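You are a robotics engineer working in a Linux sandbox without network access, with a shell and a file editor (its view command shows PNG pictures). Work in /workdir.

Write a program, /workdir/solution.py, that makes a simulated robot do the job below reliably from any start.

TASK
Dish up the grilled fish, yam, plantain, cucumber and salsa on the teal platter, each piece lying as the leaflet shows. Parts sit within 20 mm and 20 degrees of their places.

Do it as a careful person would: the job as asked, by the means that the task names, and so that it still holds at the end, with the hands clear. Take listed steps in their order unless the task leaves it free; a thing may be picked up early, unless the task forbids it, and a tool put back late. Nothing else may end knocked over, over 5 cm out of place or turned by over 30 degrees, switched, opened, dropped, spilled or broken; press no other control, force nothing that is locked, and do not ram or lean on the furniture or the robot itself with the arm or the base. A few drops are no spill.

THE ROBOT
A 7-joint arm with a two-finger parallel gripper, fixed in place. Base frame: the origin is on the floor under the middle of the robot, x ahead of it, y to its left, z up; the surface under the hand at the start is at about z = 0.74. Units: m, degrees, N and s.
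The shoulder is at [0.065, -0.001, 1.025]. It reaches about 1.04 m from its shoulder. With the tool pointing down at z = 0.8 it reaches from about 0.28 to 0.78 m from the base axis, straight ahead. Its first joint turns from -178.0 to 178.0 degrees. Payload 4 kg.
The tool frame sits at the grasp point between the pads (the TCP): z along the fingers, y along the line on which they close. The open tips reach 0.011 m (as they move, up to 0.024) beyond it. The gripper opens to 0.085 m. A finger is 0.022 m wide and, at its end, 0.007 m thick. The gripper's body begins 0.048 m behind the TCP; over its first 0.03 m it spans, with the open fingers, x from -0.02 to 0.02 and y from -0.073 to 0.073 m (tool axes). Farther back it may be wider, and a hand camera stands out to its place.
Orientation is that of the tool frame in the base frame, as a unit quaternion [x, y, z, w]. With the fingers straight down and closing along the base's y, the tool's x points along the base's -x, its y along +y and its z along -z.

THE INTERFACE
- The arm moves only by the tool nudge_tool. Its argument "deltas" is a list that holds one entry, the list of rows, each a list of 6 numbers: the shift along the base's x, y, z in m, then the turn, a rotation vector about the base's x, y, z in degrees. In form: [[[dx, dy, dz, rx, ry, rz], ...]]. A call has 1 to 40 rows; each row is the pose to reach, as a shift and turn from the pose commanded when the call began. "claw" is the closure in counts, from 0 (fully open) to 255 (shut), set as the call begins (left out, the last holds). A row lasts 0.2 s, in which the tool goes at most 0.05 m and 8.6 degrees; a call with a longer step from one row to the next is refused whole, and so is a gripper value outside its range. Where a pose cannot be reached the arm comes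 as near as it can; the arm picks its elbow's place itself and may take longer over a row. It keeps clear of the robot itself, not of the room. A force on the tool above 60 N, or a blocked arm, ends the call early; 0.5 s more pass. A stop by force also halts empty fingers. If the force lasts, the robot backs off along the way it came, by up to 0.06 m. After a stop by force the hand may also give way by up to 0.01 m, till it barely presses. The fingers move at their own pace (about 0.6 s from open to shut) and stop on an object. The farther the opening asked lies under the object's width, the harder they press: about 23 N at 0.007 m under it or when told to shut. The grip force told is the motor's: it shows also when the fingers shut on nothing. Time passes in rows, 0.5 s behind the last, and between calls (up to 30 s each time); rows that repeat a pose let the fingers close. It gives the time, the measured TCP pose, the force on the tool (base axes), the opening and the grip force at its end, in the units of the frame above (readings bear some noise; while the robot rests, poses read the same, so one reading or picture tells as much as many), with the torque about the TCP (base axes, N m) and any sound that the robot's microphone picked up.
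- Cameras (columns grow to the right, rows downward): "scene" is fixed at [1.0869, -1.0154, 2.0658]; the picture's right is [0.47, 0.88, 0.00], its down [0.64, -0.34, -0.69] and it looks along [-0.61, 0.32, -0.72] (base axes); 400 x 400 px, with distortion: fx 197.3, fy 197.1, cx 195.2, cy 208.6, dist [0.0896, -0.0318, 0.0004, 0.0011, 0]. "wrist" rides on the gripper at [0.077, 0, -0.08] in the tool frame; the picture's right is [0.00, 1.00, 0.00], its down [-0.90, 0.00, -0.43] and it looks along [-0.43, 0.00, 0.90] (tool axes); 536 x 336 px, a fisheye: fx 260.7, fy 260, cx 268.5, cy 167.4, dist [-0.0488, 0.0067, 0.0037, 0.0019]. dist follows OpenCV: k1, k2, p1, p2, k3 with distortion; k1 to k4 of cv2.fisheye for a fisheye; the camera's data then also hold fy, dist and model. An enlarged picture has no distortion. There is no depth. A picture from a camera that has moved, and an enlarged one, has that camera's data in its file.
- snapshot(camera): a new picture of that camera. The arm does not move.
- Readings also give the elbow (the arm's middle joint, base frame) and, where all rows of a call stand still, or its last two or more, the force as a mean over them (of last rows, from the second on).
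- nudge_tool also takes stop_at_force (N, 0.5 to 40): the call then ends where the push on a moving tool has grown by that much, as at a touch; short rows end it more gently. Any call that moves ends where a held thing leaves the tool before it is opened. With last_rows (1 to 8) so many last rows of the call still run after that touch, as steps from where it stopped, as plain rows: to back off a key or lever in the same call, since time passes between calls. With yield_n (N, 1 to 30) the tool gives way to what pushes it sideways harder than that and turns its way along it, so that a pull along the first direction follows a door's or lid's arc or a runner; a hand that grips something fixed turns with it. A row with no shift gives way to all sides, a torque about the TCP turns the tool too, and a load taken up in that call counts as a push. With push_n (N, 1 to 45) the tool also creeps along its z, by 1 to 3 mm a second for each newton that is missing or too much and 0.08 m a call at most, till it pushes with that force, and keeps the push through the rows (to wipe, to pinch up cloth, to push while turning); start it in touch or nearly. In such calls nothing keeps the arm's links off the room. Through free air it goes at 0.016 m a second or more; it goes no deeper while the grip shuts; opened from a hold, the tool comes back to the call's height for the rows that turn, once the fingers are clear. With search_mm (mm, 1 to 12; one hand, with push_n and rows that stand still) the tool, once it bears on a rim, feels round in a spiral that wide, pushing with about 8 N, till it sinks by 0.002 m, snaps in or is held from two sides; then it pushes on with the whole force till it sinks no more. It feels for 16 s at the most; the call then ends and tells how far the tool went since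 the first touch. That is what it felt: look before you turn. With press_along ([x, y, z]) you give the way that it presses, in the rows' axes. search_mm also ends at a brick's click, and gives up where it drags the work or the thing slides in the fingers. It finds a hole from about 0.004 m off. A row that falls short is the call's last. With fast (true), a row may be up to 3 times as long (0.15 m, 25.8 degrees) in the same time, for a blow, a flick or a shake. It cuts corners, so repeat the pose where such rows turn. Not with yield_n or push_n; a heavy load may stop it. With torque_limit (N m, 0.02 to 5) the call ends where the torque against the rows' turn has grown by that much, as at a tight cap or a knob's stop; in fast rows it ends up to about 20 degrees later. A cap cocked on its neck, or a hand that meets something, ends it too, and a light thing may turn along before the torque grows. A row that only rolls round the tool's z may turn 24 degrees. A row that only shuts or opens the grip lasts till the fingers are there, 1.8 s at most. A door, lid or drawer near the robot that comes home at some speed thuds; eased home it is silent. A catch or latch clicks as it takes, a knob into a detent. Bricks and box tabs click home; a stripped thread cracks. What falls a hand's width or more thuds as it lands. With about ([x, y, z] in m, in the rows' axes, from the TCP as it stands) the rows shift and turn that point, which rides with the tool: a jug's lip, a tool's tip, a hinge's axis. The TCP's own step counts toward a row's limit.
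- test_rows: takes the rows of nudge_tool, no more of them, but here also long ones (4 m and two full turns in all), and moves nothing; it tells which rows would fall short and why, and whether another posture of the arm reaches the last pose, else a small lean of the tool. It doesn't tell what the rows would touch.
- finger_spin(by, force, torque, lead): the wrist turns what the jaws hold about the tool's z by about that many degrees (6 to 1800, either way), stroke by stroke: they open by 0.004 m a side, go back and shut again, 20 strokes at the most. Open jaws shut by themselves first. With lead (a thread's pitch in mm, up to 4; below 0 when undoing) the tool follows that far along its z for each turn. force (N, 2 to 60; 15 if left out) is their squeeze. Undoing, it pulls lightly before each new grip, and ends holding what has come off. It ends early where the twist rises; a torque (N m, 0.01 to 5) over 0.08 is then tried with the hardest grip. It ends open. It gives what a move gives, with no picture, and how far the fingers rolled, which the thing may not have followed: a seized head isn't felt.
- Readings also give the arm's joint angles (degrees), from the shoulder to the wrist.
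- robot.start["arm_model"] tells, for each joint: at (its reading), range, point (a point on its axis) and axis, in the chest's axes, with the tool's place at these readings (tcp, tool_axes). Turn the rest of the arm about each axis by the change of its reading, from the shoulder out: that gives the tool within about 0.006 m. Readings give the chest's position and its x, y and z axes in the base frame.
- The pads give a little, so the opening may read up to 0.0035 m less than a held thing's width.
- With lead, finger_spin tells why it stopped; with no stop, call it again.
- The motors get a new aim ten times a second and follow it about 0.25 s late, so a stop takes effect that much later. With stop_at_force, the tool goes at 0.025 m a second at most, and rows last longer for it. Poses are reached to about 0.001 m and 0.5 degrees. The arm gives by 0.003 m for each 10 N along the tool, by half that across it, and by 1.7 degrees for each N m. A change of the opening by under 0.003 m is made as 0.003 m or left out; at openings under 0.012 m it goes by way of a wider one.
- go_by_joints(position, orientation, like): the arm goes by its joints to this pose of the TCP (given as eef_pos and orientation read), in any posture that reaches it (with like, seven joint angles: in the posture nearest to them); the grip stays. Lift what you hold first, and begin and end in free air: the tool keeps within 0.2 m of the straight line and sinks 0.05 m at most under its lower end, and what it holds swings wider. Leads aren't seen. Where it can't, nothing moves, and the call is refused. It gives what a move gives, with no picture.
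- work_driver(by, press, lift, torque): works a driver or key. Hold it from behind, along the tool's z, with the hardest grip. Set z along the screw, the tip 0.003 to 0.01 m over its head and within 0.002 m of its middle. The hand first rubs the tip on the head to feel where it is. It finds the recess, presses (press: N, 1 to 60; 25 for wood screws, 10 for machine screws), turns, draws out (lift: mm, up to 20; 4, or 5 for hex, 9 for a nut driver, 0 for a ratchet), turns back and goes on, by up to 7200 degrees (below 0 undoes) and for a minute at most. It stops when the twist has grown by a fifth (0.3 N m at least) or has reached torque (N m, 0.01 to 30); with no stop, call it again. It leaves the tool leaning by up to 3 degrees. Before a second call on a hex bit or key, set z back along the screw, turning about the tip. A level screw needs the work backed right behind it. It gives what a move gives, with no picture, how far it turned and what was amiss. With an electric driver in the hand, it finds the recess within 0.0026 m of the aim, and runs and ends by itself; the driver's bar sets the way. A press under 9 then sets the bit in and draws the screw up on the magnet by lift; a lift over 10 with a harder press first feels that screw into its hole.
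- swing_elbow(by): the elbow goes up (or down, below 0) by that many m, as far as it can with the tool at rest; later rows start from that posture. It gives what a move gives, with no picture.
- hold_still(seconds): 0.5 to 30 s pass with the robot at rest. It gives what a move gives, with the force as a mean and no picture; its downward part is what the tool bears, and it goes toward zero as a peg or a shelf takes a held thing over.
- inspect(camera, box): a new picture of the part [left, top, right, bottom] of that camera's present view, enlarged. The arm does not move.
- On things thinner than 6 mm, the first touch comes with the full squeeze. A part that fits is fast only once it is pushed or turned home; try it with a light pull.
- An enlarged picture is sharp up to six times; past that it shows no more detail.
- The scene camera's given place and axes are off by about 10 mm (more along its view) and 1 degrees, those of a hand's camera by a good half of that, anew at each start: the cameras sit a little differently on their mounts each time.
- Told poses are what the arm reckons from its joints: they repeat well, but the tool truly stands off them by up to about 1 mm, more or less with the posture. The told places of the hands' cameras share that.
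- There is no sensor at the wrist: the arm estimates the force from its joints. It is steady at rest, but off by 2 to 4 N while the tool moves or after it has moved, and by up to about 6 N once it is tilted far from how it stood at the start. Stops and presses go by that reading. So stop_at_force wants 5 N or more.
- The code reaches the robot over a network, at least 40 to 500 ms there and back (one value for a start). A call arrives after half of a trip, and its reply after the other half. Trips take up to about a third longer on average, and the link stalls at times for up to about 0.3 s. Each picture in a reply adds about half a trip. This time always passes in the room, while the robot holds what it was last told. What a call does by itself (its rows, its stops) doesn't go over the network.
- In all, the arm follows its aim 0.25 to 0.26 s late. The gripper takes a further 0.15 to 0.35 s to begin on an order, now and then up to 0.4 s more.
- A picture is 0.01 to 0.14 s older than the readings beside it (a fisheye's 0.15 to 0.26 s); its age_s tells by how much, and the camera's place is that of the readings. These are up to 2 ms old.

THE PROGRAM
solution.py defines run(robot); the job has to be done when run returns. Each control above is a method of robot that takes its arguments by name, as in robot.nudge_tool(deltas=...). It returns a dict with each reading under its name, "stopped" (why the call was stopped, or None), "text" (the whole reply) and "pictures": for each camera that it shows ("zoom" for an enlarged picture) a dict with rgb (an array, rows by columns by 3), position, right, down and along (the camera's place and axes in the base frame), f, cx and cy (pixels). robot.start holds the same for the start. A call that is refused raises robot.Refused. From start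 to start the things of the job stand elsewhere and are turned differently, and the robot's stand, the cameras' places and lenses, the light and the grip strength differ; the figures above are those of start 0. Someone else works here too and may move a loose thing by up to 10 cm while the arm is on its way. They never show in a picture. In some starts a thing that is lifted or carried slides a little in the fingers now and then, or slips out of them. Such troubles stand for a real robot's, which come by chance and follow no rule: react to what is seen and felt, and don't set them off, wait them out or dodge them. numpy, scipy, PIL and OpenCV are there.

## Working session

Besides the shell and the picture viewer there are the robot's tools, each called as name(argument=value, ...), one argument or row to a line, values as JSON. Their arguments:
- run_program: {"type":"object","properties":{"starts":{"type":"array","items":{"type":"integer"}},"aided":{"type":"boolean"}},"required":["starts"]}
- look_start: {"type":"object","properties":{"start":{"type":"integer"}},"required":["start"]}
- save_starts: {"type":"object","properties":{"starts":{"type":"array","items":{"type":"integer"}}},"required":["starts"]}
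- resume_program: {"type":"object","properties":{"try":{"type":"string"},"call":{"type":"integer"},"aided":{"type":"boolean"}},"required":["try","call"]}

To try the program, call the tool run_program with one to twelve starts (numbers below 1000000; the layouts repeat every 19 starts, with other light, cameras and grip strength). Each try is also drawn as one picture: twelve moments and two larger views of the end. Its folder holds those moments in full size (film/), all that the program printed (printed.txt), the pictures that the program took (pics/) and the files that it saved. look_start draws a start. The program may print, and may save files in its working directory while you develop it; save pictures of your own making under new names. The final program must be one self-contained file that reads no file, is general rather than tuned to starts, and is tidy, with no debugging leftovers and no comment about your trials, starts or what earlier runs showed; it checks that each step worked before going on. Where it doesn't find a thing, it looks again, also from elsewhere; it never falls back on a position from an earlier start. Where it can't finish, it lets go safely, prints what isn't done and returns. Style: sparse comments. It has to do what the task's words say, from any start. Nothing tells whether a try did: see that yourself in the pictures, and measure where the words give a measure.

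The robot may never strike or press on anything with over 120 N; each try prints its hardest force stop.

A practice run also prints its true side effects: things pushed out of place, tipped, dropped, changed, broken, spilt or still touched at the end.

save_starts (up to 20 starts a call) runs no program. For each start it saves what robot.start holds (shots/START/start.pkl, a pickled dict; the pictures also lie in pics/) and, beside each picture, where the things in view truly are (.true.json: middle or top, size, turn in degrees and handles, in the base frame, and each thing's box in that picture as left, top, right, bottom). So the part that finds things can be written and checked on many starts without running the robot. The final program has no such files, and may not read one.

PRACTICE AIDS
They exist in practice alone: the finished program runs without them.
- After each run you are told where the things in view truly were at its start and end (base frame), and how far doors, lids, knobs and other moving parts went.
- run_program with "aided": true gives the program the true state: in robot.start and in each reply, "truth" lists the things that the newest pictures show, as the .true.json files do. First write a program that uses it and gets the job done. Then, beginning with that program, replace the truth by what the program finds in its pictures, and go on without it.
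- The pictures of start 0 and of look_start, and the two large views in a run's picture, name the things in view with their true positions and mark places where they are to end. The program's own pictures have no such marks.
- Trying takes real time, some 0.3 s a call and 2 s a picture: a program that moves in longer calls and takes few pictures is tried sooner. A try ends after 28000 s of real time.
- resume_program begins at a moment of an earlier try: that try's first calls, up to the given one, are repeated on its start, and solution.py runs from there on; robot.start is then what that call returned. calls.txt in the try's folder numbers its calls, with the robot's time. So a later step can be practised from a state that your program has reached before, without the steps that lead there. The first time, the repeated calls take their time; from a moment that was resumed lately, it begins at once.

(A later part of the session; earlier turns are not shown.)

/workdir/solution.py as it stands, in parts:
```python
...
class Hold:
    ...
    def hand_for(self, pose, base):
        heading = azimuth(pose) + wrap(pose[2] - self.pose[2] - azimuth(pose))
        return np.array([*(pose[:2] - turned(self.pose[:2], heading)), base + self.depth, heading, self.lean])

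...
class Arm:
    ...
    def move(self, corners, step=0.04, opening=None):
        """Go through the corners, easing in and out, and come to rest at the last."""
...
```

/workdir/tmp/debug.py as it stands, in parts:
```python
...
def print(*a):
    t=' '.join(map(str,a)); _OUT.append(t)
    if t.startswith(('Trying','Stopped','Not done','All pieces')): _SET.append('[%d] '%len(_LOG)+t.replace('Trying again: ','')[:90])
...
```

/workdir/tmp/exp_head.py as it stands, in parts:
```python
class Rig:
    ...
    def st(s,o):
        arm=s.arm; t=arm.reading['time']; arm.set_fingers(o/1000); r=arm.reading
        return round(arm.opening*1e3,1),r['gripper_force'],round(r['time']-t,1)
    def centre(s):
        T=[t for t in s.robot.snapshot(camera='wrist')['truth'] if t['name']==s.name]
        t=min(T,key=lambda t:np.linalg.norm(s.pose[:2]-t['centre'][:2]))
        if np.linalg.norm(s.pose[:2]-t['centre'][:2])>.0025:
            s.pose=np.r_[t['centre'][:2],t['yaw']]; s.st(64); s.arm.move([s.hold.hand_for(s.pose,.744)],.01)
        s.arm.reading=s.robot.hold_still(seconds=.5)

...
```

```bash
cd /workdir; cat src/e_arm.py src/f_job.py; cat tmp/debug.py; cat tmp/exp_head.py
```

```text
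# ---------------------------------------------------------------- moving

class Setback(Exception):
    """A step didn't work."""


class Arm:
    def __init__(self, robot):
        self.robot = robot
        self.reading = robot.start
        self.commanded = self.at
        self.heading = azimuth(self.at) + self.reading["joint angles"][6]
        self.heading = self.pose[3]

    @property
    def at(self):
        return np.array(self.reading["eef_pos"])

    @property
    def opening(self):
        return self.reading["gripper_width"]

    @property
    def gripping(self):
        return self.reading["gripper_force"] > 1.2

    @property
    def pose(self):
        x, y, z = Rotation.from_quat(self.reading["orientation"]).as_matrix().T
        heading = np.degrees(np.arctan2(y[0], -y[1]))
        return np.r_[self.at, self.heading + wrap(heading - self.heading), np.degrees(np.arctan2(x[2], -z[2]))]

    def send(self, poses, **options):
        """One call through these poses; tells whether it ran to its end."""
        back = Rotation.from_quat(self.reading["orientation"]).inv()
        rows = [[*(pose[:3] - self.commanded), *(Rotation.from_matrix(hand_axes(pose)) * back).as_rotvec(degrees=True)]
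                for pose in poses]
        self.reading = self.robot.nudge_tool(deltas=[np.round(rows, 5).tolist()], **options)
        self.heading = self.pose[3]
        arrived = not self.reading["stopped"] and np.linalg.norm(self.at - poses[-1][:3]) < 0.006
        self.commanded = 0.7 * poses[-1][:3] + 0.3 * self.at if arrived else self.at
        return arrived

    def move(self, corners, step=0.04, opening=None):
        """Go through the corners, easing in and out, and come to rest at the last."""
        options = {} if opening is None else {"claw": claw_for(opening)}
        poses = [self.pose]
        for corner in corners:
            start, steps = poses[-1], steps_between(poses[-1], corner, step, 170 * step)
            if steps > 0.05 or len(poses) == 1:
                count = int(np.ceil(steps)) + 2
                shares = np.cumsum(np.minimum(np.minimum(np.arange(count) + 1, count - np.arange(count)), 3))
                poses += [start + (corner - start) * share / shares[-1] for share in shares] + [corner]
        poses = poses[1:] + [corners[-1]]
        while poses:
            count = min(sum(1 for _ in takewhile(lambda pose: abs(pose[3] - self.heading) < 160, poses)), 40)
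            if not self.send(poses[:count], **options):
                raise Setback(f"the arm stopped short ({self.reading['stopped']})")
            poses = poses[count:]

    def lower(self, goal, allowance):
        """Go gently down to the goal; tells whether nothing was in the way before the last allowance."""
        met = np.inf
        for _ in range(3):
            start = np.r_[self.at, goal[3:]]
            self.send(np.linspace(start, goal, min(int((start[2] - goal[2]) / 0.0035) + 3, 40))[1:], stop_at_force=6)
            left = self.at[2] - goal[2]
            if left < allowance or abs(left - met) < 0.002:
                break
            met = left
            self.move([self.pose + 0.005 * UP])
        return left < allowance

    def set_fingers(self, opening):
        self.reading = self.robot.nudge_tool(deltas=[[[0.0] * 6] * 2], claw=claw_for(opening))

    def grip(self, opening):
        """Close to this opening, and farther only while nothing is felt; tells whether a piece is held."""
        for more in (0, 0.0033, 0.0066):
            self.set_fingers(opening - more)
            if self.reading["gripper_force"] > 2.0:
                return True
        return False


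def claw_for(opening):
    return int(np.clip(round(255 * (1 - opening / OPEN)), 0, 255))

# ---------------------------------------------------------------- the job

class Cook:
    def __init__(self, robot):
        self.robot = robot
        self.arm = Arm(robot)
        self.table = Table()
        self.hold = None
        self.taken_from = None
        self.expected = len(RECIPE)

    # Getting about and looking

    def travel(self, goal, opening=None, step=0.04):
        """Go to the goal; with a piece in the hand, stop above it."""
        way = route(self.arm.pose, goal, self.table.obstacles(), max(self.arm.opening, opening or 0), self.hold)
        if way is None:
            raise Setback("no clear way")
        self.arm.move(way if self.hold else way + [goal], 0.03 if self.hold else step, opening)

    def view(self):
        return View(self.robot.snapshot(camera="wrist")["pictures"]["wrist"], self.arm.reading, self.table.mount)

    def view_of(self, point, distance, heading=None, lean=24):
        heading = azimuth(point) if heading is None else heading
        hand = vantage((*point[:2], self.table.z + 0.02), distance, heading, lean, self.table.obstacles())
        if hand is None:
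            raise Setback("no place to look from")
        self.travel(hand, None if self.hold else OPEN)
        return self.view()

    def look(self, point, distance, heading=None, lean=24):
        """Look at a place and bring the table up to date; gives the pieces seen."""
        view = self.view_of(point, distance, heading, lean)
        if self.follow_dishes(view):
            view = self.view_of(point, distance, heading, lean)
        return self.table.update(view)

    def follow_dishes(self, view):
        """Find again each dish that this view misses; tells whether there was one."""
        missed = [kind for kind in self.table.dishes if self.table.shifted(kind, view)]
        for kind in missed:
            self.find_again(kind)
        return bool(missed)

    def find_again(self, kind):
        old = self.table.dishes[kind]
        for distance, turn, lean in ((0.4, 0, 24), (0.45, 50, 12), (0.45, -50, 12), (0.5, 0, 42)):
            view = self.view_of(old, distance, azimuth(old) + turn, lean)
            if self.table.locate(kind, [view]):
                if not self.hold:
                    self.table.update(view)
                return
        if kind == "platter":
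            raise Setback("the platter isn't in sight")
        del self.table.dishes[kind]

    def overlook(self, angle):
        self.travel(np.r_[polar(0.49, angle), self.table.z + 0.4, angle, 31], OPEN)
        return self.view()

    def survey(self):
        table = self.table
        self.arm.move([np.r_[self.arm.at[:2], table.z + 0.4, self.arm.pose[3:]]])
        first, views = azimuth(self.arm.at), []
        for turn in (0, -35, 35, -70, 70, -105, 105, -17, 17, -52, 52):
            views.append(self.overlook(np.clip(first + turn, -150, 150)))
            if table.locate("platter", views):
                break
        else:
            raise Setback("the platter isn't in sight")
        middle = azimuth(table.dishes["platter"])
        for turn in sorted((-36, 0, 40), key=lambda turn: abs(middle + turn - self.arm.heading)):
            views.append(self.overlook(middle + turn))
        self.take_in(views)
        marks = [piece.pose[:2] for piece in table.pieces if 0.35 < radius_of(piece.pose) < 0.7]
        if marks:
            crowd = max(marks, key=lambda mark: np.exp(-np.sum((marks - mark) ** 2, 1) / 0.02).sum())
            for turn, lean in ((-100, 0), (0, 18), (100, 0)):
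                views.append(self.view_of(crowd, 0.24, azimuth(crowd) + turn, lean))
                table.update(views[-1])
                table.calibrate()
            self.take_in(views)
        self.find_again("platter")

    def take_in(self, views):
        """Build the table afresh from these views."""
        table = self.table
        for view in views:
            view.aim(table.mount)
        for kind in DISHES:
            table.locate(kind, views)
        leaflet, score = find_leaflet(views, table.z, azimuth(table.dishes["platter"]))
        table.leaflet = leaflet if score > 0.45 else None
        table.pieces = []
        for view in views:
            table.update(view)
        table.calibrate()

    def search(self):
        """Look around, from near to far, till no piece is missing."""
        table = self.table
        middle = azimuth(table.dishes["platter"])
        places = [self.arm.at, *table.dishes.values()]
        places += [polar(radius, middle + turn) for turn in (25, 50, 75, 0, -25, -50) for radius in (0.4, 0.75)]
        for turn, lean in ((0, 24), (70, 6)):
            for place in places:
                if len(table.pieces) >= len(RECIPE) and all(table.count(kind) >= NEEDED[kind] for kind in FOOD):
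                    break
                with suppress(Setback):
                    self.look(place, 0.33, azimuth(place) + turn, lean)
        self.expected = min(len(table.pieces), len(RECIPE))

    # Handling one piece

    def take(self, transfer):
        piece, hold, stance = transfer.piece, transfer.hold, transfer.take
        piece.misses.append(stance.hand)
        self.travel(stance.hand + 0.035 * UP, stance.opening)
        if not self.arm.lower(stance.hand, 0.002):
            raise Setback(f"something lies under the fingers at the {piece.kind}")
        if not self.arm.grip(hold.width - FOOD[piece.kind].squeeze):
            self.arm.set_fingers(stance.opening)
            raise Setback(f"the fingers missed the {piece.kind}")
        self.hold = replace(hold, width=self.arm.opening + 0.001)
        self.taken_from = piece.pose
        self.table.pieces.remove(piece)

    def stance_to_leave(self, target):
        points = near(self.table.obstacles(), target, 0.09)
        stance = leaving(self.hold, target, self.table.base(target), points, self.arm.heading)
        if stance.hand is None:
            raise Setback(f"no room to put the {self.hold.kind} down")
        return stance

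    def leave(self, where):
        """Carry the piece to the pose that where() gives, and put it down there."""
        for _ in range(3):
            self.travel(self.stance_to_leave(where()).hand)
            if not self.table.shifted("platter", self.view()):
                break
            self.find_again("platter")
        stance = self.stance_to_leave(where())
        self.travel(stance.hand)
        if not self.arm.gripping:
            raise Setback(f"the {self.hold.kind} slipped out")
        if not self.arm.lower(stance.hand - 0.001 * UP, 0.008):
            raise Setback(f"something lies under the {self.hold.kind}")
        self.let_go(stance.opening)

    def let_go(self, opening):
        pose, _ = self.hold.under(self.arm.pose)
        self.arm.set_fingers(opening)
        self.table.pieces.append(Piece(self.hold.kind, pose))
        self.hold = None
        self.arm.move([self.arm.pose + 0.045 * UP], 0.025)

    def look_below(self, distance=0.22):
        heading, lean = self.arm.pose[3:]
        self.look(self.arm.at, distance, heading, np.clip(lean, 12, 30))

    def recover(self):
        """After a setback: put down what is held, lift the hand and see how things lie."""
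        if self.hold and self.arm.gripping:
            with suppress(Setback):
                self.leave(lambda: self.taken_from)
        if self.hold and self.arm.gripping:
            self.arm.lower(np.r_[self.arm.at[:2], self.table.z + self.hold.depth, self.arm.pose[3:]], 0.002)
            self.let_go(self.hold.width + 0.008)
        self.hold = None
        self.arm.move([self.arm.pose + max(self.table.z + 0.09 - self.arm.at[2], 0) * UP], 0.025)
        self.look_below(0.3)

    # The recipe

    def off_by(self, piece, place):
        """How far a piece is from a place, as a share of what is allowed."""
        slot, period = self.table.slot(place), FOOD[piece.kind].period
        turn = abs(wrap(piece.pose[2] - slot[2], period)) if period else 0
        return max(np.linalg.norm(piece.pose[:2] - slot[:2]) / 0.02, turn / 20)

    def lying_at(self, kind, place, share):
        return [piece for piece in self.table.pieces if piece.kind == kind and self.off_by(piece, place) < share]

    def spare(self, kind):
        placed = [piece for other, place in RECIPE if other == kind for piece in self.lying_at(kind, place, 0.8)]
        return [piece for piece in self.table.pieces if piece.kind == kind and piece not in placed]

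    def target(self, kind, place, piece=None):
        """The place, shifted a little if a neighbour is too close; None if it is taken up."""
        slot = self.table.slot(place)
        points = near(self.table.obstacles(without=piece), slot, 0.1)
        for shift in sorted(patch(-0.006, 0.006, -0.006, 0.006, 0.002), key=np.linalg.norm):
            if room_at(kind, slot + [*shift, 0], points) > 0.003:
                return slot + [*shift, 0]
        return None

    def next_transfer(self, kind, place, pieces):
        """The best step toward having one of these pieces at the place, and whether it gets it there."""
        table, slot = self.table, self.table.slot(place)
        best = Transfer(None, slot, np.inf)
        for piece in pieces:
            target = self.target(kind, place, piece)
            if target is not None:
                best = min(best, plan_transfer(table, piece, target, best.cost), key=lambda plan: plan.cost)
        if best.cost < 10:
            return best, True
        if all(self.target(kind, place, piece) is None for piece in pieces):
            blocker = min(table.pieces, key=lambda other: room_at(kind, slot, to_world(other.pose, FOOD[other.kind].outline))
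                          + (other in pieces))
            options = [plan_parking(table, blocker, None)]
        else:
            options = [plan_parking(table, piece, slot, best.cost) for piece in ([best.piece] if best.hold else pieces)]
        chosen = min([best, *options], key=lambda plan: plan.cost)
        if chosen.hold is None:
            raise Setback(f"no way to take the {kind}")
        return chosen, chosen is best

    def advance(self, kind, place):
        """Move one piece toward filling the place."""
        def choice():
            on_platter = [piece for piece in self.spare(kind) if self.off_by(piece, place) < 3]
            return self.lying_at(kind, place, 0.8) or on_platter or self.spare(kind)

        if len(self.table.pieces) < self.expected or not choice():
            self.search()
        if not choice():
            raise Setback(f"no {kind} in sight")
        transfer, _ = self.next_transfer(kind, place, choice())
        piece = transfer.piece
        if piece not in self.look(piece.pose, 0.19, transfer.take.hand[3], np.clip(transfer.hold.lean, 0, 30)):
            raise Setback(f"the {piece.kind} isn't where it was")
        if self.lying_at(kind, place, 0.35):
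            return
        transfer, final = self.next_transfer(kind, place, [piece] if piece in choice() else choice())
        if transfer.piece is not piece:
            return
        self.take(transfer)
        if final:
            offset = to_local(self.table.dishes["platter"], transfer.target[:2])
            self.leave(lambda: self.table.slot((*offset, place[2])))
        else:
            self.leave(lambda: transfer.target)
        self.look_below()

    def fill(self, kind, place):
        for attempt in range(8):
            if self.lying_at(kind, place, 0.4 if attempt < 3 else 0.7):
                return
            try:
                self.advance(kind, place)
            except Setback as setback:
                print("Trying again:", setback)
                with suppress(Setback):
                    self.recover()

    def undone(self):
        return [(kind, place) for kind, place in RECIPE if not self.lying_at(kind, place, 0.7)]

    def dish_up(self):
        for _ in range(3):
            for kind, place in self.undone():
                self.fill(kind, place)
            self.find_again("platter")
            if not self.undone():
                return

    def withdraw(self):
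        if self.hold:
            self.recover()
        self.overlook(azimuth(self.arm.at))


def run(robot):
    cook = Cook(robot)
    try:
        cook.survey()
        cook.dish_up()
    except (Setback, robot.Refused) as trouble:
        print("Stopped:", trouble)
    with suppress(Setback, robot.Refused):
        cook.withdraw()
    missing = Counter(kind for kind, _ in (cook.undone() if "platter" in cook.table.dishes else RECIPE))
    if missing:
        print("Not done:", ", ".join(f"{count} x {kind}" for kind, count in missing.items()), "not in place")
    else:
        print("All pieces lie on the platter as the leaflet shows.")


# ---- debug harness
import time as _time
np.set_printoptions(precision=4, suppress=True, linewidth=200)
_KIND={'grilled fish':'fish','salsa pot':'salsa','cucumber slice':'cucumber','plantain slice':'plantain','yam slice':'yam','teal platter':'platter','white tray':'white tray','red tray':'red tray'}
import builtins as _b
_OUT=[]; _SET=[]
def print(*a):
    t=' '.join(map(str,a)); _OUT.append(t)
    if t.startswith(('Trying','Stopped','Not done','All pieces')): _SET.append('[%d] '%len(_LOG)+t.replace('Trying again: ','')[:90])
_LOG=[]; _S={'truth':[]}
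def _wrap(cls,name,after=None,before=None):
    f=getattr(cls,name)
    def g(self,*a,**k):
        b=before(self,*a,**k) if before else None
        r=f(self,*a,**k)
        if after: after(self,r,b,*a,**k)
        return r
    setattr(cls,name,g)
def _view(self):
    r=self.robot.snapshot(camera='wrist'); _S['truth']=r.get('truth') or []
    v=View(r['pictures']['wrist'],self.arm.reading,self.table.mount); v.n=len(_LOG)
    _LOG.append(dict(pic=r['pictures']['wrist'],p=self.arm.at,q=self.arm.reading['orientation'],w=self.arm.opening,truth=r.get('truth'),mount=self.table.mount,hold=self.hold and self.hold.under(self.arm.pose)+(self.hold.kind,),dishes=dict(self.table.dishes),leaflet=self.table.leaflet,z=self.table.z,tag=''))
    v.truth=_S['truth']; return v
Cook.view=_view
def _err(kind,pose,truth):
    T=[t for t in truth if _KIND.get(t['name'])==kind]
    if not T: return '?'
    t=min(T,key=lambda t:np.linalg.norm(pose[:2]-t['centre'][:2])); per=SHAPES[kind].period
    return '%.0f'%(np.linalg.norm(pose[:2]-t['centre'][:2])*1e3)+('/%.0f'%wrap(pose[2]-t['yaw'],360 if kind=='platter' else per) if per else '')
_wrap(Table,'update',lambda s,r,b,v:print(' view',v.n,'n=%d'%len(s.pieces),' '.join(p.kind[0]+_err(p.kind,p.pose,v.truth) for p in r),*(['GONE']+[p.kind+str(p.pose) for p in b if p not in s.pieces] if any(p not in s.pieces for p in b) else [])),lambda s,v:list(s.pieces))
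_wrap(Table,'calibrate',lambda s,r,b:print(' cal',s.mount*1e3,'%.4f'%s.z))
_wrap(Table,'locate',lambda s,r,b,k,vs:print(' locate',k,r,s.dishes.get(k),r and _err(k,s.dishes[k],sum((v.truth for v in vs),[]))))
def _shift(s,r,b,k,v):
    _,e,sh=fit_outline(v,k,s.dishes[k],s.z,(0.002,))
    if r or (sh>.2 and e<.3): print(' dish',k,v.n,'%.2f %.2f'%(e,sh),r)
_wrap(Table,'shifted',_shift)
_wrap(Cook,'take',lambda s,r,b,t:print(' held w%.4f F%.1f'%(s.arm.opening,s.arm.reading['gripper_force'])),lambda s,t:print('TAKE t=%.0f'%s.arm.reading['time'],t.piece.kind,t.piece.pose,'cost %.1f'%t.cost,'hold',t.hold.pose,t.hold.lean,'%.1f'%t.hold.cost,'hand',t.take.hand,'open %.4f'%t.take.opening))
_wrap(Arm,'lower',lambda s,r,b,g,a:print(' lower',r,(s.at-g[:3])*1e3,bool(s.reading['stopped'])))
def _send(s,r,b,p,**k):
    if not r and not k.get('stop_at_force'): print(' SHORT',s.pose,p[-1],s.reading['joint angles'],s.reading['stopped'])
_wrap(Arm,'send',_send)
def _dropinfo(s,r,b,o): pass
_wrap(Cook,'let_go',None,lambda s,o:print(' letgo F%.1f w%.4f'%(s.arm.reading['gripper_force'],s.arm.opening),s.arm.pose))
_wrap(Cook,'search',None,lambda s:(print('SEARCH',len(s.table.pieces),s.expected),_SET.append('[%d] search'%len(_LOG))))
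_NOM=[(k,(p[0],{'fish':np.sign(p[1])*.0335,'plantain':-.094,'yam':.092}.get(k,p[1]),p[2])) for k,p in RECIPE]
def _score(truth):
    P=[t for t in truth if t['name']=='teal platter']
    if not P: return 'no truth'
    pl=np.r_[P[0]['centre'][:2],P[0]['yaw']]; out=[]
    for k,p in _NOM:
        T=[t for t in truth if _KIND.get(t['name'])==k]
        if not T: out.append(k[0]+'?'); continue
        t=min(T,key=lambda t:np.linalg.norm(to_local(pl,t['centre'][:2])-p[:2])); per=FOOD[k].period
        out.append(k[0]+'%.0f'%(1e3*np.linalg.norm(to_local(pl,t['centre'][:2])-p[:2]))+('/%.0f'%wrap(t['yaw']-pl[2]-p[2],per) if per else '')+('T%d'%t['tilt'] if t.get('tilt',0)>3 else ''))
    return ' '.join(out)
_run=run
def run(robot):
    import pickle,traceback
    C=[]; init=Cook.__init__
    def i(self,r): init(self,r); C.append(self)
    Cook.__init__=i; t0=_time.process_time()
    try: _run(robot)
    except Exception: _b.print(traceback.format_exc()[-900:])
    Cook.__init__=init
    pickle.dump(dict(log=_LOG),open('log.pkl','wb')); open('dbg.txt','w').write('\n'.join(_OUT)+'\n')
    _b.print('\n'.join(_SET)); _b.print('cpu %.0f'%(_time.process_time()-t0),'takes',sum(o.startswith('TAKE') for o in _OUT),'TRUE',_score(_S['truth']))

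class Rig:
    def __init__(s,robot,name='grilled fish',kind='fish',which=0,lean=0):
        s.robot=robot; s.arm=arm=Arm(robot); s.name=name; s.hold=[h for h in holds(kind) if h.lean==lean][0]
        T=sorted({tuple(t['centre']):t for t in robot.start['truth'] if t['name']==name}.values(),key=lambda t:radius_of(np.array(t['centre'])))
        s.pose=np.r_[T[which]['centre'][:2],T[which]['yaw']]; h=s.hold.hand_for(s.pose,.744)
        arm.move([np.r_[polar(.5,azimuth(arm.at)),.95,arm.pose[3:]],np.r_[polar(.5,azimuth(h)),.95,h[3:]],h+.07*UP,h+.04*UP],opening=.068); arm.move([h],.01)
    def st(s,o):
        arm=s.arm; t=arm.reading['time']; arm.set_fingers(o/1000); r=arm.reading
        return round(arm.opening*1e3,1),r['gripper_force'],round(r['time']-t,1)
    def centre(s):
        T=[t for t in s.robot.snapshot(camera='wrist')['truth'] if t['name']==s.name]
        t=min(T,key=lambda t:np.linalg.norm(s.pose[:2]-t['centre'][:2]))
        if np.linalg.norm(s.pose[:2]-t['centre'][:2])>.0025:
            s.pose=np.r_[t['centre'][:2],t['yaw']]; s.st(64); s.arm.move([s.hold.hand_for(s.pose,.744)],.01)
        s.arm.reading=s.robot.hold_still(seconds=.5)

def series(robot,which,ask,start,n,prev=None):
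    if prev: prev.arm.move([prev.arm.pose+.08*UP]); robot.start={**prev.arm.reading,'truth':robot.start['truth']}
    g=Rig(robot,which=which,lean=(6,18)[which]); R=[]; bad=0
    for i in range(n):
        R.append(g.st(ask)); g.st(start)
        bad+=R[-1][0]+R[-1][1]/2.4<53.2
        if bad>=2: break
    A=np.array(R); W=A[:,0]+A[:,1]/2.4
    print('ask',ask,'n',len(R),'first',R[:2],'W',W[::max(1,len(W)//6)].round(1),'long',int((A[:,2]>1.75).sum()),'last',R[-3:])
    return g
```

```bash
cd /workdir; cat > tmp/exp.py <<'EOF'
def run(robot):
    g=Rig(robot,which=0,lean=6)
    for by,force,lead in ((-6,4,-0.1),(6,4,-0.1),(-30,4,-1)):
        t=g.arm.reading['time']
        try:
            r=robot.finger_spin(by=by,force=force,lead=lead)
        except robot.Refused as e:
            print('refused',e); continue
        print(by,force,lead,'dt %.1f'%(r['time']-t),r['text'][-700:])
        g.arm.reading=r
        r=robot.hold_still(seconds=1); print(r['gripper_width'],r['gripper_force'],r['eef_pos'])
        g.arm.reading=r; g.arm.commanded=g.arm.at
        g.st(64)
        g.arm.move([g.hold.hand_for(g.pose,.744)],.01); g.centre()
EOF
cat src/[a-z]_*.py tmp/exp_head.py tmp/exp.py > solution.py; python -c "import solution"; rm -rf __pycache__
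```

```text
(no output)
```

run_program(
  starts=[18],
  aided=true,
)

```text
start 18: the program ran to its end; ended at 62 s after 23 calls; force stops 0; side effects: dish fish1 broken; picture: runs/028_start18/film.png
truly, at the start (base frame, m): teal platter middle [0.492, 0.334, 0.749], turned -131.0 degrees; grilled fish middle [0.816, 0.172, 0.755], turned -44.0 degrees; grilled fish middle [0.76, 0.114, 0.755], turned -44.0 degrees; yam slice middle [0.403, 0.746, 0.749], turned -148.0 degrees; yam slice middle [0.429, 0.588, 0.753], turned -89.0 degrees; yam slice middle [0.283, 0.611, 0.753], turned -45.0 degrees; yam slice middle [0.219, 0.68, 0.749], turned 70.0 degrees; plantain slice middle [0.219, 0.571, 0.752], turned 45.0 degrees; plantain slice middle [0.288, 0.508, 0.752], turned 107.0 degrees; plantain slice middle [0.229, 0.372, 0.748], turned 144.0 degrees; plantain slice middle [0.186, 0.507, 0.752], turned -45.0 degrees; plantain slice middle [0.274, 0.425, 0.752], turned 8.0 degrees; salsa pot middle [0.645, 0.098, 0.765], turned 81.0 degrees; white tray middle [0.289, 0.553, 0.746], turned -45.0 degrees
truly, at the end (base frame, m): teal platter middle [0.492, 0.334, 0.749], turned -131.0 degrees; grilled fish middle [0.815, 0.172, 0.755], turned -44.0 degrees; grilled fish middle [0.764, 0.119, 0.755], turned -16.0 degrees; cucumber slice middle [0.747, 0.026, 0.752], turned -44.0 degrees; cucumber slice middle [0.704, -0.019, 0.752], turned -44.0 degrees; salsa pot middle [0.645, 0.098, 0.765], turned 81.0 degrees; red tray middle [0.744, 0.095, 0.746], turned -44.0 degrees; orange napkin middle [1.053, 0.24, 0.759], its own corners [[1.072, 0.309, 0.758], [1.181, 0.246, 0.761], [1.123, 0.141, 0.741], [0.924, 0.26, 0.741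]], 38% lying open; fish platter leaflet middle [0.713, 0.565, 0.873], turned -44.0 degrees
-6 4 -0.1 dt 6.3 time: 21.1
eef_pos: [0.7472, 0.1253, 0.7704]
orientation: [0.943, -0.328, 0.05, 0.024]
ft_force: [0.5, 0.8, 1.0]
mean force: [0.48, 0.6, 0.92]
ft_torque: [-0.27, 0.2, -0.05]
gripper_width: 0.0408
gripper_force: 0.2
joint angles: [26.5, 70.7, 45.2, 45.7, -39.5, 71.0, -34.5]
elbow: [0.4198, 0.1712, 1.159]
chest position: [-0.0001, -0.0001, 1.0248]
chest axes: [[1.0, 0.0, 0.0], [0.0, 1.0, 0.0], [0.0, 0.0, 1.0]]
fingers rolled: -6.0
strokes: 1
0.0408 0.0 [0.7472, 0.1253, 0.7704]
6 4 -0.1 dt 5.2 time: 33.1
eef_pos: [0.7489, 0.1252, 0.77]
orientation: [0.906, -0.42, 0.049, 0.017]
ft_force: [0.7, 0.2, -0.1]
mean force: [0.69, 0.26, -0.09]
ft_torque: [-0.11, 0.25, -0.05]
gripper_width: 0.0384
gripper_force: 0.0
joint angles: [25.8, 70.8, 44.2, 44.8, -38.8, 71.3, -46.3]
elbow: [0.422, 0.1669, 1.1591]
chest position: [-0.0001, -0.0001, 1.0248]
chest axes: [[1.0, 0.0, 0.0], [0.0, 1.0, 0.0], [0.0, 0.0, 1.0]]
fingers rolled: 6.0
strokes: 1
0.0384 0.0 [0.7489, 0.1251, 0.7699]
-30 4 -1 dt 6.1 time: 46.1
eef_pos: [0.7477, 0.1261, 0.7697]
orientation: [0.991, -0.121, 0.044, 0.031]
ft_force: [1.0, -1.1, 1.4]
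mean force: [1.04, -0.21, 1.76]
ft_torque: [-0.14, 0.34, -0.02]
gripper_width: 0.0381
gripper_force: 0.2
joint angles: [22.7, 68.6, 32.2, 45.2, -26.9, 67.9, -14.8]
elbow: [0.4252, 0.1461, 1.1751]
chest position: [-0.0001, -0.0001, 1.0248]
chest axes: [[1.0, 0.0, 0.0], [0.0, 1.0, 0.0], [0.0, 0.0, 1.0]]
fingers rolled: -30.0
strokes: 1
0.0381 0.0 [0.7477, 0.1262, 0.7697]
```

```bash
cd /workdir; cat > tmp/exp.py <<'EOF'
def run(robot):
    def go(c):
        r=robot.nudge_tool(deltas=[[[0.0]*6]*2],claw=int(c)); return r
    for start in (52,60):
        print('from',start,'%.1f'%(go(start)['gripper_width']*1e3))
        for c in range(88,102):
            out=[]
            for i in range(3):
                go(start); r=go(c); out.append(r['gripper_width']*1e3)
            print(c,'ask %.2f'%(85*(1-c/255)),np.round(np.array(out)-85*(1-c/255),2))
    r=go(255); print('shut',r['gripper_force'],r['gripper_width'])
EOF
cat src/[a-z]_*.py tmp/exp_head.py tmp/exp.py > solution.py; python -c "import solution"; rm -rf __pycache__
```

```text
(no output)
```

run_program(
  starts=[18],
  aided=true,
)

```text
start 18: the program ran to its end; ended at 246 s after 171 calls; force stops 0; side effects: none; picture: runs/029_start18/film.png
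truly, at the start (base frame, m): teal platter middle [0.492, 0.334, 0.749], turned -131.0 degrees; grilled fish middle [0.816, 0.172, 0.755], turned -44.0 degrees; grilled fish middle [0.76, 0.114, 0.755], turned -44.0 degrees; yam slice middle [0.403, 0.746, 0.749], turned -148.0 degrees; yam slice middle [0.429, 0.588, 0.753], turned -89.0 degrees; yam slice middle [0.283, 0.611, 0.753], turned -45.0 degrees; yam slice middle [0.219, 0.68, 0.749], turned 70.0 degrees; plantain slice middle [0.219, 0.571, 0.752], turned 45.0 degrees; plantain slice middle [0.288, 0.508, 0.752], turned 107.0 degrees; plantain slice middle [0.229, 0.372, 0.748], turned 144.0 degrees; plantain slice middle [0.186, 0.507, 0.752], turned -45.0 degrees; plantain slice middle [0.274, 0.425, 0.752], turned 8.0 degrees; salsa pot middle [0.645, 0.098, 0.765], turned 81.0 degrees; white tray middle [0.289, 0.553, 0.746], turned -45.0 degrees
truly, at the end (base frame, m): teal platter middle [0.492, 0.334, 0.749], turned -131.0 degrees; grilled fish middle [0.816, 0.172, 0.755], turned -44.0 degrees; grilled fish middle [0.76, 0.114, 0.755], turned -44.0 degrees; yam slice middle [0.403, 0.746, 0.749], turned -148.0 degrees; yam slice middle [0.429, 0.588, 0.753], turned -89.0 degrees; yam slice middle [0.283, 0.611, 0.753], turned -45.0 degrees; yam slice middle [0.219, 0.68, 0.749], turned 70.0 degrees; plantain slice middle [0.219, 0.571, 0.752], turned 45.0 degrees; plantain slice middle [0.288, 0.508, 0.752], turned 107.0 degrees; plantain slice middle [0.229, 0.372, 0.748], turned 144.0 degrees; plantain slice middle [0.186, 0.507, 0.752], turned -45.0 degrees; plantain slice middle [0.274, 0.425, 0.752], turned 8.0 degrees; cucumber slice middle [0.704, -0.019, 0.752], turned -44.0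 degrees; salsa pot middle [0.645, 0.098, 0.765], turned 81.0 degrees; white tray middle [0.289, 0.553, 0.746], turned -45.0 degrees
from 52 68.3
88 ask 55.67 [0.73 0.73 0.73]
89 ask 55.33 [-0.23 -0.23 -0.23]
90 ask 55.00 [0.1 0.1 0.1]
91 ask 54.67 [0.43 0.43 0.43]
92 ask 54.33 [0.07 0.07 0.07]
93 ask 54.00 [0.4 0.4 0.4]
94 ask 53.67 [0.73 0.73 0.73]
95 ask 53.33 [-0.33 -0.33 -0.33]
96 ask 53.00 [0. 0. 0.]
97 ask 52.67 [0.33 0.33 0.33]
98 ask 52.33 [0.07 0.07 0.07]
99 ask 52.00 [0.4 0.4 0.4]
100 ask 51.67 [0.73 0.73 0.73]
101 ask 51.33 [-0.03 -0.03 -0.03]
from 60 65.3
88 ask 55.67 [0.73 0.73 0.73]
89 ask 55.33 [-0.23 -0.23 -0.23]
90 ask 55.00 [0.1 0.1 0.1]
91 ask 54.67 [0.43 0.43 0.43]
92 ask 54.33 [0.07 0.07 0.07]
93 ask 54.00 [0.4 0.4 0.4]
94 ask 53.67 [0.73 0.73 0.73]
95 ask 53.33 [-0.33 -0.33 -0.33]
96 ask 53.00 [0. 0. 0.]
97 ask 52.67 [0.33 0.33 0.33]
98 ask 52.33 [-0.33 -0.33 -0.33]
99 ask 52.00 [-0. -0. -0.]
100 ask 51.67 [0.33 0.33 0.33]
101 ask 51.33 [-0.03 -0.03 -0.03]
shut 29.4 0.0
```

```bash
cd /workdir; for d in runs/01[6-9]_* runs/02[0-5]_*; do echo "== $d"; head -c 1500 $d/printed.txt; done
```

```text
== runs/016_start18
[  0.8036       0.1837       0.7726     -43.84502853  24.39309717] 0.0704
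61.0>61.2@0.2 [0.6 0.8 0.6] [0.  0.  0.3]
57.5>57.1@0.1 [0.3 0.8 0.6] [0.  0.1 0.3]
54.0>53.0@0.0 [1.1 0.7 0.5] [0.  0.7 0. ]
62.0>61.5@0.1 [0.8 0.6 0.1] [-0.1  0.7 -0.3]
52.5>52.7@0.2 [0.8 0.7 0. ] [-0.1  0.6 -0.3]
62.0>61.5@0.1 [0.8 0.6 0.1] [-0.1  0.6 -0.3]
54.0>53.7@0.1 [0.8 0.6 0.1] [-0.1  0.6 -0.4]
62.0>61.5@0.1 [0.8 0.6 0.1] [-0.1  0.6 -0.3]
51.0>51.7@2.1 [0.6 0.6 0.4] [-0.2  0.7 -0.2]
62.0>62.6@0.2 [0.8 0.7 0.1] [-0.2  0.6 -0.2]
54.0>54.4@0.1 [0.8 0.6 0.1] [-0.2  0.6 -0.2]
[{'name': 'grilled fish', 'centre': [0.815, 0.171, 0.755], 'size': [0.175, 0.057, 0.023], 'yaw': -44.0, 'tilt': 0, 'foot_top_z': [0.744, 0.767]}, {'name': 'grilled fish', 'centre': [0.562, 0.354, 0.757], 'size': [0.175, 0.057, 0.023], 'yaw': -131.0, 'tilt': 0, 'foot_top_z': [0.746, 0.769]}]
== runs/017_start18
[  0.8036       0.1837       0.7726     -43.84502853  24.39309717] 0.0704
61.0>61.2@0.0 [0.6 1.6 0.8] [0.1 0.7 0.2]
57.5>57.1@0.0 [0.6 1.6 0.9] [0.  0.7 0.1]
== runs/018_start18
24 -0.003 54.5>55.1@2.6 53.0>52.7@0.0 [-0.7  0.6  1.2]
0 -0.002 52.5>52.7@0.1 [-0.2  0.6  0.1]
== runs/019_start18
['stopped', 'text', 'every row is in reach', 'pictures']
3.3 58.1>54.1@0.1(1.40)>54.1 58.1>54.1@0.0(1.40)>54.1 58.1>54.1@0.1(1.40)>54.1 58.1>54.1@0.0(1.40)>54.1 58.1>54.1@0.0(1.40)>54.1
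4.5 59.2>54.1@0.0(1.40)>54.1 59.2>54.1@0.0(1.40)>54.1 59.2>54.1@0.0(1.40)>54.1 59.2>54.1@0.0(1.40)>54.1 59.2>54.1@0.1(1.30)>54.1
6 59.8>54.1@0.1(1.30)>54.1 59.8>54.1@0.1(1.30)>54.1 59.8>54.1@0.1(1.30)>54.1 59.8>54.1@0.1(1.30)>54.1 59.8>54.1@0.0(1.40)>54.1
9 63.2>54.1@0.1(1.40)>54.1 63.2>54.1@0.1(1.40)>54.1 63.2>54.1@0.0(1.40)>54.1 63.2>54.1@0.1(1.40)>54.1 63.2>54.4@0.0(1.40)>54.4
14 68.3>54.4@0.1(1.40)>54.4 68.3>54.4@0.0(1.40)>54.4 68.3>54.1@0.1(1.40)>54.1 68.3>54.1@0.1(1.40)>54.1 68.0>54.1@0.0(1.30)>54.1
22 76.5>54.1@0.1(1.30)>54.1 76.2>54.1@0.1(1.30)>54.1 76.2>54.1@0.1(1.30)>54.1 76.2>54.1@0.0(1.30)>54.1 76.2>54.1@0.1(1.30)>54.1
52.5>52.0@0.1(1.60) 49.2>49.3@0.1(1.10) 45.9>45.9@0.0(1.60) 42.6>42.2@0.1(1.00)
52.5>52.0@0.0(1.70) 49.2>49.3@0.1(1.50) 45.9>45.9@0.0(1.60) 42.6>42.2@0.0(1.50)
52.5>52.0@0.0(1.70) 49.2>49.3@0.1(1.00) 45.9>45.9@0.1(1.10) 42.6>42.2@0.0(1.10)
== runs/020_start18
53 33.3>33.7@0.3(1.5) 33.3>34.0@0.7(1.7) 33.3>34.0@0.2(1.4) 33.3>34.0@0.2(1.5)
53 32.6>33.3@3.6(1.5) 32.6>33.3@3.8(1.4) 32.6>33.3@3.6(1.5) 32.6>33.3@3.1(1.5)
53 32.0>33.3@5.1(2.3) 32.0>33.3@4.1(1.5) 32.0>33.3@3.3(1.4) 32.0>33.3@3.6(1.4)
53 31.3>32.6@6.7(1.7) 31.3>33.3@5.1(1.5) 31.3>32.6@6.4(1.4) 31.3>33.3@5.0(1.5)
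53 30.6>32.3@11.0(1.5) 30.6>32.3@9.6(1.4) 30.6>32.3@9.8(1.7) 30.6>32.3@10.4(1.7)
53 29.6>32.3@12.2(2.1) 29.6>32.3@11.6(2.2) 29.6>32.3@12.7(2.0) 29.6>32.3@12.0(2.2)
38 33.3>33.7@0.2(1.4) 33.3>34.0@0.9(1.5) 33.3>34.0@0.1(1.3) 33.3>34.0@0.1(1.4)
38 32.6>33.3@3.6(1.3) 32.6>33.3@3.5(1.5) 32.6>33.3@3.4(1.4) 32.6>33.3@4.2(1.3)
38 32.0>31.6@29.3(1.3) 32.0>34.3@0.2(2.1) 32.0>40.8@2.5(2.0) 32.0>34.3@0.0(2.1)
38 31.3>33.3@3.9(2.3) 31.3>33.3@5.3(1.3) 31.3>32.6@6.8(1.4) 31.3>33.3@5.3(1.5)
38 30.6>32.3@10.0(1.7) 30.6>32.6@8.3(1.9) 30.6>32.3@9.6(1.2) 30.6>32.6@8.6(1.8)
38 29.6>32.3@13.8(1.3) 29.6>32.3@12.2(1.9) 29.6>32.3@12.3(2.4) 29.6>32.3@13.6(1.4)
time: 159.8
eef_pos: [0.7035, -0.0189, 0.7729]
orientation: [0.967, 0.255, 0.0, -0.001]
ft_force: [0.9, 0.7, 0.3]
mean force: [0.81, 0.68, 0.38]
ft_torque: [-0.33, 0.37, -0.07]
gripper_width: 0.0323
gripper_force: 13.6
joint angles: [12.5, 63.7, 35.8, 58.5, -34.8, 67.2, 50.0]
elbow: [0.4311, 0.075, 1.2081]
joints allow a turn about the tool's z of: [240.0, -160.0]
chest position: [-0.0001, -0.0001, 1.0248]
chest axes: [[1.0, 0.0, 0.0], [0.0, 1.0, 0.0], [0.0, 0.0, 1.0]]
== runs/021_start18
66 55.5 10 med [56.1  1.2  1.5] F 0.3 3.6 T [1.4 1.5 1.5 1.7] (7, [54.7, 3.6, 1.7], [66.3, 0.1, 1.4])
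66 55 20 med [55.1  0.   1.5] F 0.0 0.1 T [1.3 1.5 1.5 2. ]
66 54.5 1 med [54.1  0.1  1.5] F 0.1 0.1 T [1.5 1.5 1.5 1.5]
60 55.5 10 med [54.7  3.   1.4] F 0.9 3.9 T [1.  1.4 1.7 1.8] (0, [55.8, 1.8, 1.8], [59.5, 0.1, 1.5]) (2, [56.1, 0.9, 1.1], [59.5, 0.0, 1.3]) (4, [56.1, 1.6, 1.6], [59.5, 0.1, 1.4]) (7, [56.1, 1.1, 1.0], [59.5, 0.1, 1.5])
60 55 20 med [55.1  0.1  1.4] F 0.0 3.5 T [1.2 1.4 1.7 2.1] (0, [55.1, 2.2, 1.4], [59.8, 0.0, 1.3]) (1, [54.7, 3.4, 1.7], [60.5, 0.1, 1.4]) (2, [54.7, 3.5, 1.7], [59.5, 0.0, 1.5]) (3, [55.1, 2.7, 1.4], [59.8, 0.0, 1.5]) (4, [54.7, 3.1, 1.3], [59.2, 0.1, 1.4]) (5, [55.1, 2.5, 1.3], [59.8, 0.0, 1.2])
60 54.5 1 med [54.4  0.1  1.3] F 0.1 0.1 T [1.3 1.3 1.3 1.3]
== runs/022_start0
[(49.1, 11.2, 1.9), (60.1, 0.0, 1.2), (47.3, 11.5, 1.8), (59.6, 0.0, 1.4), (47.3, 11.5, 1.9), (59.6, 0.0, 1.3), (48.7, 4.6, 1.4), (60.5, 0.2, 1.4)]
== runs/022_start18
[(45.9, 1.9, 1.5), (59.8, 0.3, 1.5), (45.2, 9.9, 2.3), (60.5, 0.1, 1.5), (44.5, 0.0, 2.3), (59.5, 0.0, 1.5), (47.6, 0.0, 1.3), (59.5, 0.0, 1.4)]
== runs/023_start0
(51.2, 9.7, 1.9) (47.7, 11.9, 1.9) (45.1, 12.0, 2.0) (43.3, 11.2, 1.8) (42.8, 11.6, 1.9) == runs/023_start18
(49.0, 0.1, 2.5) (45.2, 3.8, 1.5) (42.8, 12.1, 2.3) (40.5, 11.7, 2.2) (40.5, 11.4, 2.2) == runs/024_start1
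(48.1, 1.1, 1.9) (47.7, 11.0, 1.6) (43.5, 13.6, 1.7) (40.5, 14.8, 1.7) (36.9, 17.4, 1.9) (35.2, 18.1, 1.6) (34.8, 19.0, 2.2) W42.7 W34.8 W32.6 W31.4 W29.5 W28.4 W28.7 W28.6 == runs/024_start18
(49.6, 10.0, 2.1) (45.9, 9.2, 2.2) (41.5, 16.2, 1.4) (38.8, 10.1, 2.4) (35.7, 20.6, 2.3) (33.7, 18.0, 2.3) (33.7, 17.4, 2.0) W41.0 W29.5 W28.5 W28.7 W29.0 W29.8 Traceback (most recent call last):
  File "<frozen runpy>", line 203, in _run_module_as_main
  File "<frozen runpy>", line 88, in _run_code
  File "solution.py", line 1223, in run
    if i%15==0: g.centre()
                ~~~~~~~~^^
  File "solution.py", line 1214, in centre
    s.pose=np.r_[t['centre'][:2],t['yaw']]; s.st(64); s.arm.move([s.hold.hand_for(s.pose,.744)],.01)
                                                      ~~~~~~~~~~^^^^^^^^^^^^^^^^^^^^^^^^^^^^^^^^^^^^
  File "solution.py", line 882, in move
    raise Setback(f"the arm stopped short ({self.reading['stopped']})")
<run_path>.Setback: the arm stopped short (None)
== runs/025_start0
ask 51.6 n 40 first [(54.0, 6.0, 1.9), (53.6, 5.6, 2.0)] W [56.5 56.1 56.3 56.  56.6 56.6 56.5] long 23 last [(53.6, 5.6, 2.0), (54.0, 6.0, 1.4), (54.0, 5.5, 1.4)]
Traceback (most recent call last):
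  File "solution.py", line 1230, in run
    g=series(robot,1,50.6,66,40,g)
  File "solution.py", line 1219, in series
    g=Rig(robot,which=which,lean=(6,18)[which]); R=[]; bad=0
  File "solution.py", line 1206, in __init__
    arm.move([np.r_[arm.at[:2],1.1,arm.pose[3:]],np.r_[polar(.5,azimuth(h)),1.1,h[3:]],h+.1*UP,h+.04*UP],opening=.068); arm.move([h],.01)
    ~~~~~~~~^^^^^^^^^^^^^^^^^^^^^^^^^^^^^^^^^^^^^^^^^^^^^^^^^^^^^^^^^^^^^^^^^^^^^^^^^^^^^^^^^^^^^^^^^^^^^^^^^^^^^^^^^^
  File "solution.py", line 882, in move
    raise Setback(f"the arm stopped short ({self.reading['stopped']})")
<run_path>.Setback: the arm stopped short (None)
== runs/025_start1
ask 51.6 n 40 first [(53.2, 6.7, 1.9), (53.6, 5.8, 1.8)] W [56.  55.9 56.1 56.1 56.  55.9 56. ] long 9 last [(53.6, 6.0, 1.7), (53.2, 6.2, 1.8), (53.6, 5.7, 1.7)]
ask 50.6 n 40 first [(52.4, 7.6, 1.5), (52.1, 7.5, 1.6)] W [55.6 55.2 55.1 55.2 54.9 55.3 54.9] long 8 last [(52.4, 6.1, 1.7), (52.4, 6.0, 1.8), (52.4, 7.2, 1.6)]
shut None (0.0, 32.1, 1.9)
== runs/025_start18
ask 51.6 n 2 first [(51.7, 0.2, 2.2), (51.7, 0.0, 1.5)] W [51.8 51.7] long 1 last [(51.7, 0.2, 2.2), (51.7, 0.0, 1.5)]
Traceback (most recent call last):
  File "solution.py", line 1230, in run
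    g=series(robot,1,50.6,66,40,g)
  File "solution.py", line 1219, in series
    g=Rig(robot,which=which,lean=(6,18)[which]); R=[]; bad=0
  File "solution.py", line 1206, in __init__
    arm.move([np.r_[arm.at[:2],1.1,arm.pose[3:]],np.r_[polar(.5,azimuth(h)),1.1,h[3:]],h+.1*UP,h+.04*UP],opening=.068); arm.move([h],.01)
    ~~~~~~~~^^^^^^^^^^^^^^^^^^^^^^^^^^^^^^^^^^^^^^^^^^^^^^^^^^^^^^^^^^^^^^^^^^^^^^^^^^^^^^^^^^^^^^^^^^^^^^^^^^^^^^^^^^
  File "solution.py", line 882, in move
    raise Setback(f"the arm stopped short ({self.reading['stopped']})")
<run_path>.Setback: the arm stopped short (None)
== runs/025_start2
ask 51.6 n 7 first [(51.4, 5.9, 2.0), (52.5, 3.1, 1.5)] W [53.9 53.8 54.2 54.2 54.2 52.2 52.2] long 2 last [(52.2, 4.9, 1.6), (52.2, 0.1, 2.0), (52.2, 0.1, 1.5)]
Traceback (most recent call last):
  File "solution.py", line 1230, in run
    g=series(robot,1,50.6,66,40,g)
  File "solution.py", line 1219, in series
    g=Rig(robot,which=which,lean=(6,18)[which]); R=[]; bad=0
  File "solution.py", line 1206, in __init__
    arm.move([np.r_[arm.at[:2],1.1,arm.pose[3:]],np.r_[polar(.5,azimuth(h)),1.1,h[3:]],h+.1*UP,h+.04*UP],opening=.068); arm.move([h],.01)
    ~~~~~~~~^^^^^^^^^^^^^^^^^^^^^^^^^^^^^^^^^^^^^^^^^^^^^^^^^^^^^^^^^^^^^^^^^^^^^^^^^^^^^^^^^^^^^^^^^^^^^^^^^^^^^^^^^^
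  File "solution.py", line 882, in move
    raise Setback(f"the arm stopped short ({self.reading['stopped']})")
<run_path>.Setback: the arm stopped short (None)
```

```bash
cd /workdir; ls runs/026_start18 runs/027_start18 | head -30; head -c 3500 runs/026_start18/printed.txt; echo; head -c 1500 runs/027_start18/printed.txt; cat tmp/h.py tmp/h2.py; head -20 runs/026_start18/calls.txt | cut -c1-200
```

```text
runs/026_start18:
calls.txt
film
film.png
pics
printed.txt
solution.py

runs/027_start18:
D.pkl
calls.txt
film
film.png
printed.txt
solution.py
56 56.4>56.8@1.7 z2.3/0.1,56.4@0.5,0.0 | 55.8>55.8@0.2 z1.2/1.3,55.8@0.5,0.0 | 55.8>56.1@0.6 z2.2/0.0,56.1@0.3,0.1 | 56.1>56.4@0.0 z0.0/-0.8,56.4@0.0,0.1 | 55.8>55.8@0.4 z1.6/0.3,55.8@0.4,0.0
55.3 55.1>55.1@0.0 z0.3/-0.2,55.1@0.2,0.0 | 55.1>55.8@0.7 z1.4/0.1,55.8@1.0,0.1 | 54.7>54.7@0.4 z1.9/-0.6,55.1@0.1,0.1 | 55.8>55.8@0.4 z1.1/-1.4,55.8@0.3,0.0 | 54.7>55.1@0.8 z-0.1/-0.7,55.1@0.5,0.0
54.6 54.4>56.4@3.6 z0.6/-0.9,54.4@4.0,3.5 | 54.1>54.1@0.3 z0.4/0.4,54.1@0.3,0.2 | 54.4>54.4@0.1 z0.7/-0.4,54.4@0.2,0.1 | 54.7>55.1@4.4 z0.4/-1.1,54.7@2.6,2.3 | 54.7>56.8@3.2 z0.8/0.7,54.7@0.1,0.0
54 54.1>54.1@0.0 z1.3/0.3,54.1@0.0,0.1 | 54.1>54.1@0.1 z2.2/0.2,54.1@0.0,0.0 | 54.1>54.1@0.1 z0.1/-0.1,54.1@0.0,0.0 | 54.1>54.1@0.1 z0.0/-0.2,54.1@0.0,0.1 | 54.1>54.1@0.1 z0.9/0.4,54.1@0.0,0.0
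53.4 54.1>54.1@0.1 z1.8/-0.4,54.1@0.0,0.0 | 54.1>54.1@0.0 z0.6/-0.3,54.1@0.1,0.1 | 54.1>54.1@0.1 z1.0/-0.1,54.1@0.1,0.1 | 54.1>54.1@0.2 z0.3/0.0,54.1@0.0,0.1 | 54.1>54.1@0.0 z0.2/0.1,54.1@0.1,0.2
52.8 52.7>52.7@0.0 z0.3/-0.1,52.7@0.0,0.1 | 52.7>52.7@0.0 z1.0/-0.2,52.7@0.0,0.0 | 52.7>53.0@0.0 z0.8/0.1,53.0@0.1,0.2 | 53.0>53.0@0.2 z1.5/-0.3,53.0@0.5,0.1 | 52.7>52.7@0.1 z0.2/0.5,52.7@0.1,0.0

import pickle,sys,numpy as np,cv2
from PIL import Image
rows=[]
for f in sys.argv[1:]:
    D=pickle.load(open(f+'/D.pkl','rb')); P=[]
    for name,fn,lo,hi in (('opening',lambda b:b[0],40,52),('force',lambda b:b[1],0,32),('T',lambda b:b[2],0.8,2.8)):
        im=np.full((400,480,3),255,np.uint8); X=lambda a:int(30+(a-38.5)/8*440); Y=lambda v:int(390-(np.clip(v,lo,hi)-lo)/(hi-lo)*380)
        for a in range(39,47): cv2.line(im,(X(a),0),(X(a),400),(225,)*3); cv2.putText(im,str(a),(X(a),398),0,.4,0)
        for v in np.linspace(lo,hi,5): cv2.line(im,(0,Y(v)),(480,Y(v)),(225,)*3); cv2.putText(im,'%.1f'%v,(0,Y(v)),0,.4,0)
        for s,a,o,b,c in D:
            cv2.circle(im,(X(a),Y(fn(b))),2,(220,0,0) if b[2]>1.75 else (0,0,200),-1)
            if c and name!='T' and abs(fn(c)-fn(b))>(hi-lo)/15: cv2.line(im,(X(a),Y(fn(b))),(X(a),Y(fn(c))),(0,160,0)); cv2.circle(im,(X(a),Y(fn(c))),3,(0,160,0))
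        cv2.putText(im,f[-8:]+name,(200,15),0,.5,0); P.append(im)
    rows.append(np.hstack(P))
Image.fromarray(np.vstack(rows)).save('tmp/l.png')
import pickle,sys,numpy as np,cv2
from PIL import Image
D=pickle.load(open(sys.argv[1]+'/D.pkl','rb')); rows=[]
for j,lo,hi in ((1,-4,10),(2,0,32)):
    P=[]
    for k in range(5):
        im=np.full((330,300,3),255,np.uint8); X=lambda t:int(20+(t-1)/4.5*275); Y=lambda v:int(320-(np.clip(v,lo,hi)-lo)/(hi-lo)*310)
        for t in range(1,6): cv2.line(im,(X(t),0),(X(t),330),(225,)*3); cv2.putText(im,str(t),(X(t),328),0,.4,0)
        for v in range(lo,hi+1,2 if j==1 else 4): cv2.line(im,(0,Y(v)),(300,Y(v)),(225,)*3); cv2.putText(im,str(v),(0,Y(v)),0,.35,0)
        for ask,n,s,R in D[k::5]:
            pts=[(X(r[0])+np.random.randint(-2,3),Y(r[j]-ask*(j==1))) for r in R]
            odd=np.ptp([r[1] for r in R])>1.2 or np.ptp([r[2] for r in R])>4
            if odd: cv2.polylines(im,[np.array(pts)],False,(230,120,120))
            for p,c in zip(pts,[(0,0,220),(0,160,0),(0,0,0)]): cv2.circle(im,p,2,c,-1)
        cv2.putText(im,'%.1f'%np.mean([d[0] for d in D[k::5]]),(130,15),0,.5,0); P.append(im)
    rows.append(np.hstack(P))
Image.fromarray(np.vstack(rows)).save('tmp/l.png')
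1 6.6 s nudge_tool
2 12.5 s nudge_tool
3 14.8 s nudge_tool
4 16.6 s nudge_tool
5 18.1 s nudge_tool
6 20.4 s nudge_tool
7 22.5 s hold_still
8 24.0 s nudge_tool
9 26.1 s nudge_tool
10 27.5 s nudge_tool
11 29.4 s nudge_tool
12 30.9 s nudge_tool
13 33.9 s nudge_tool
14 36.0 s hold_still
15 38.2 s nudge_tool
16 40.3 s nudge_tool
17 41.8 s nudge_tool
18 43.6 s nudge_tool
19 45.1 s nudge_tool
20 47.4 s nudge_tool
```

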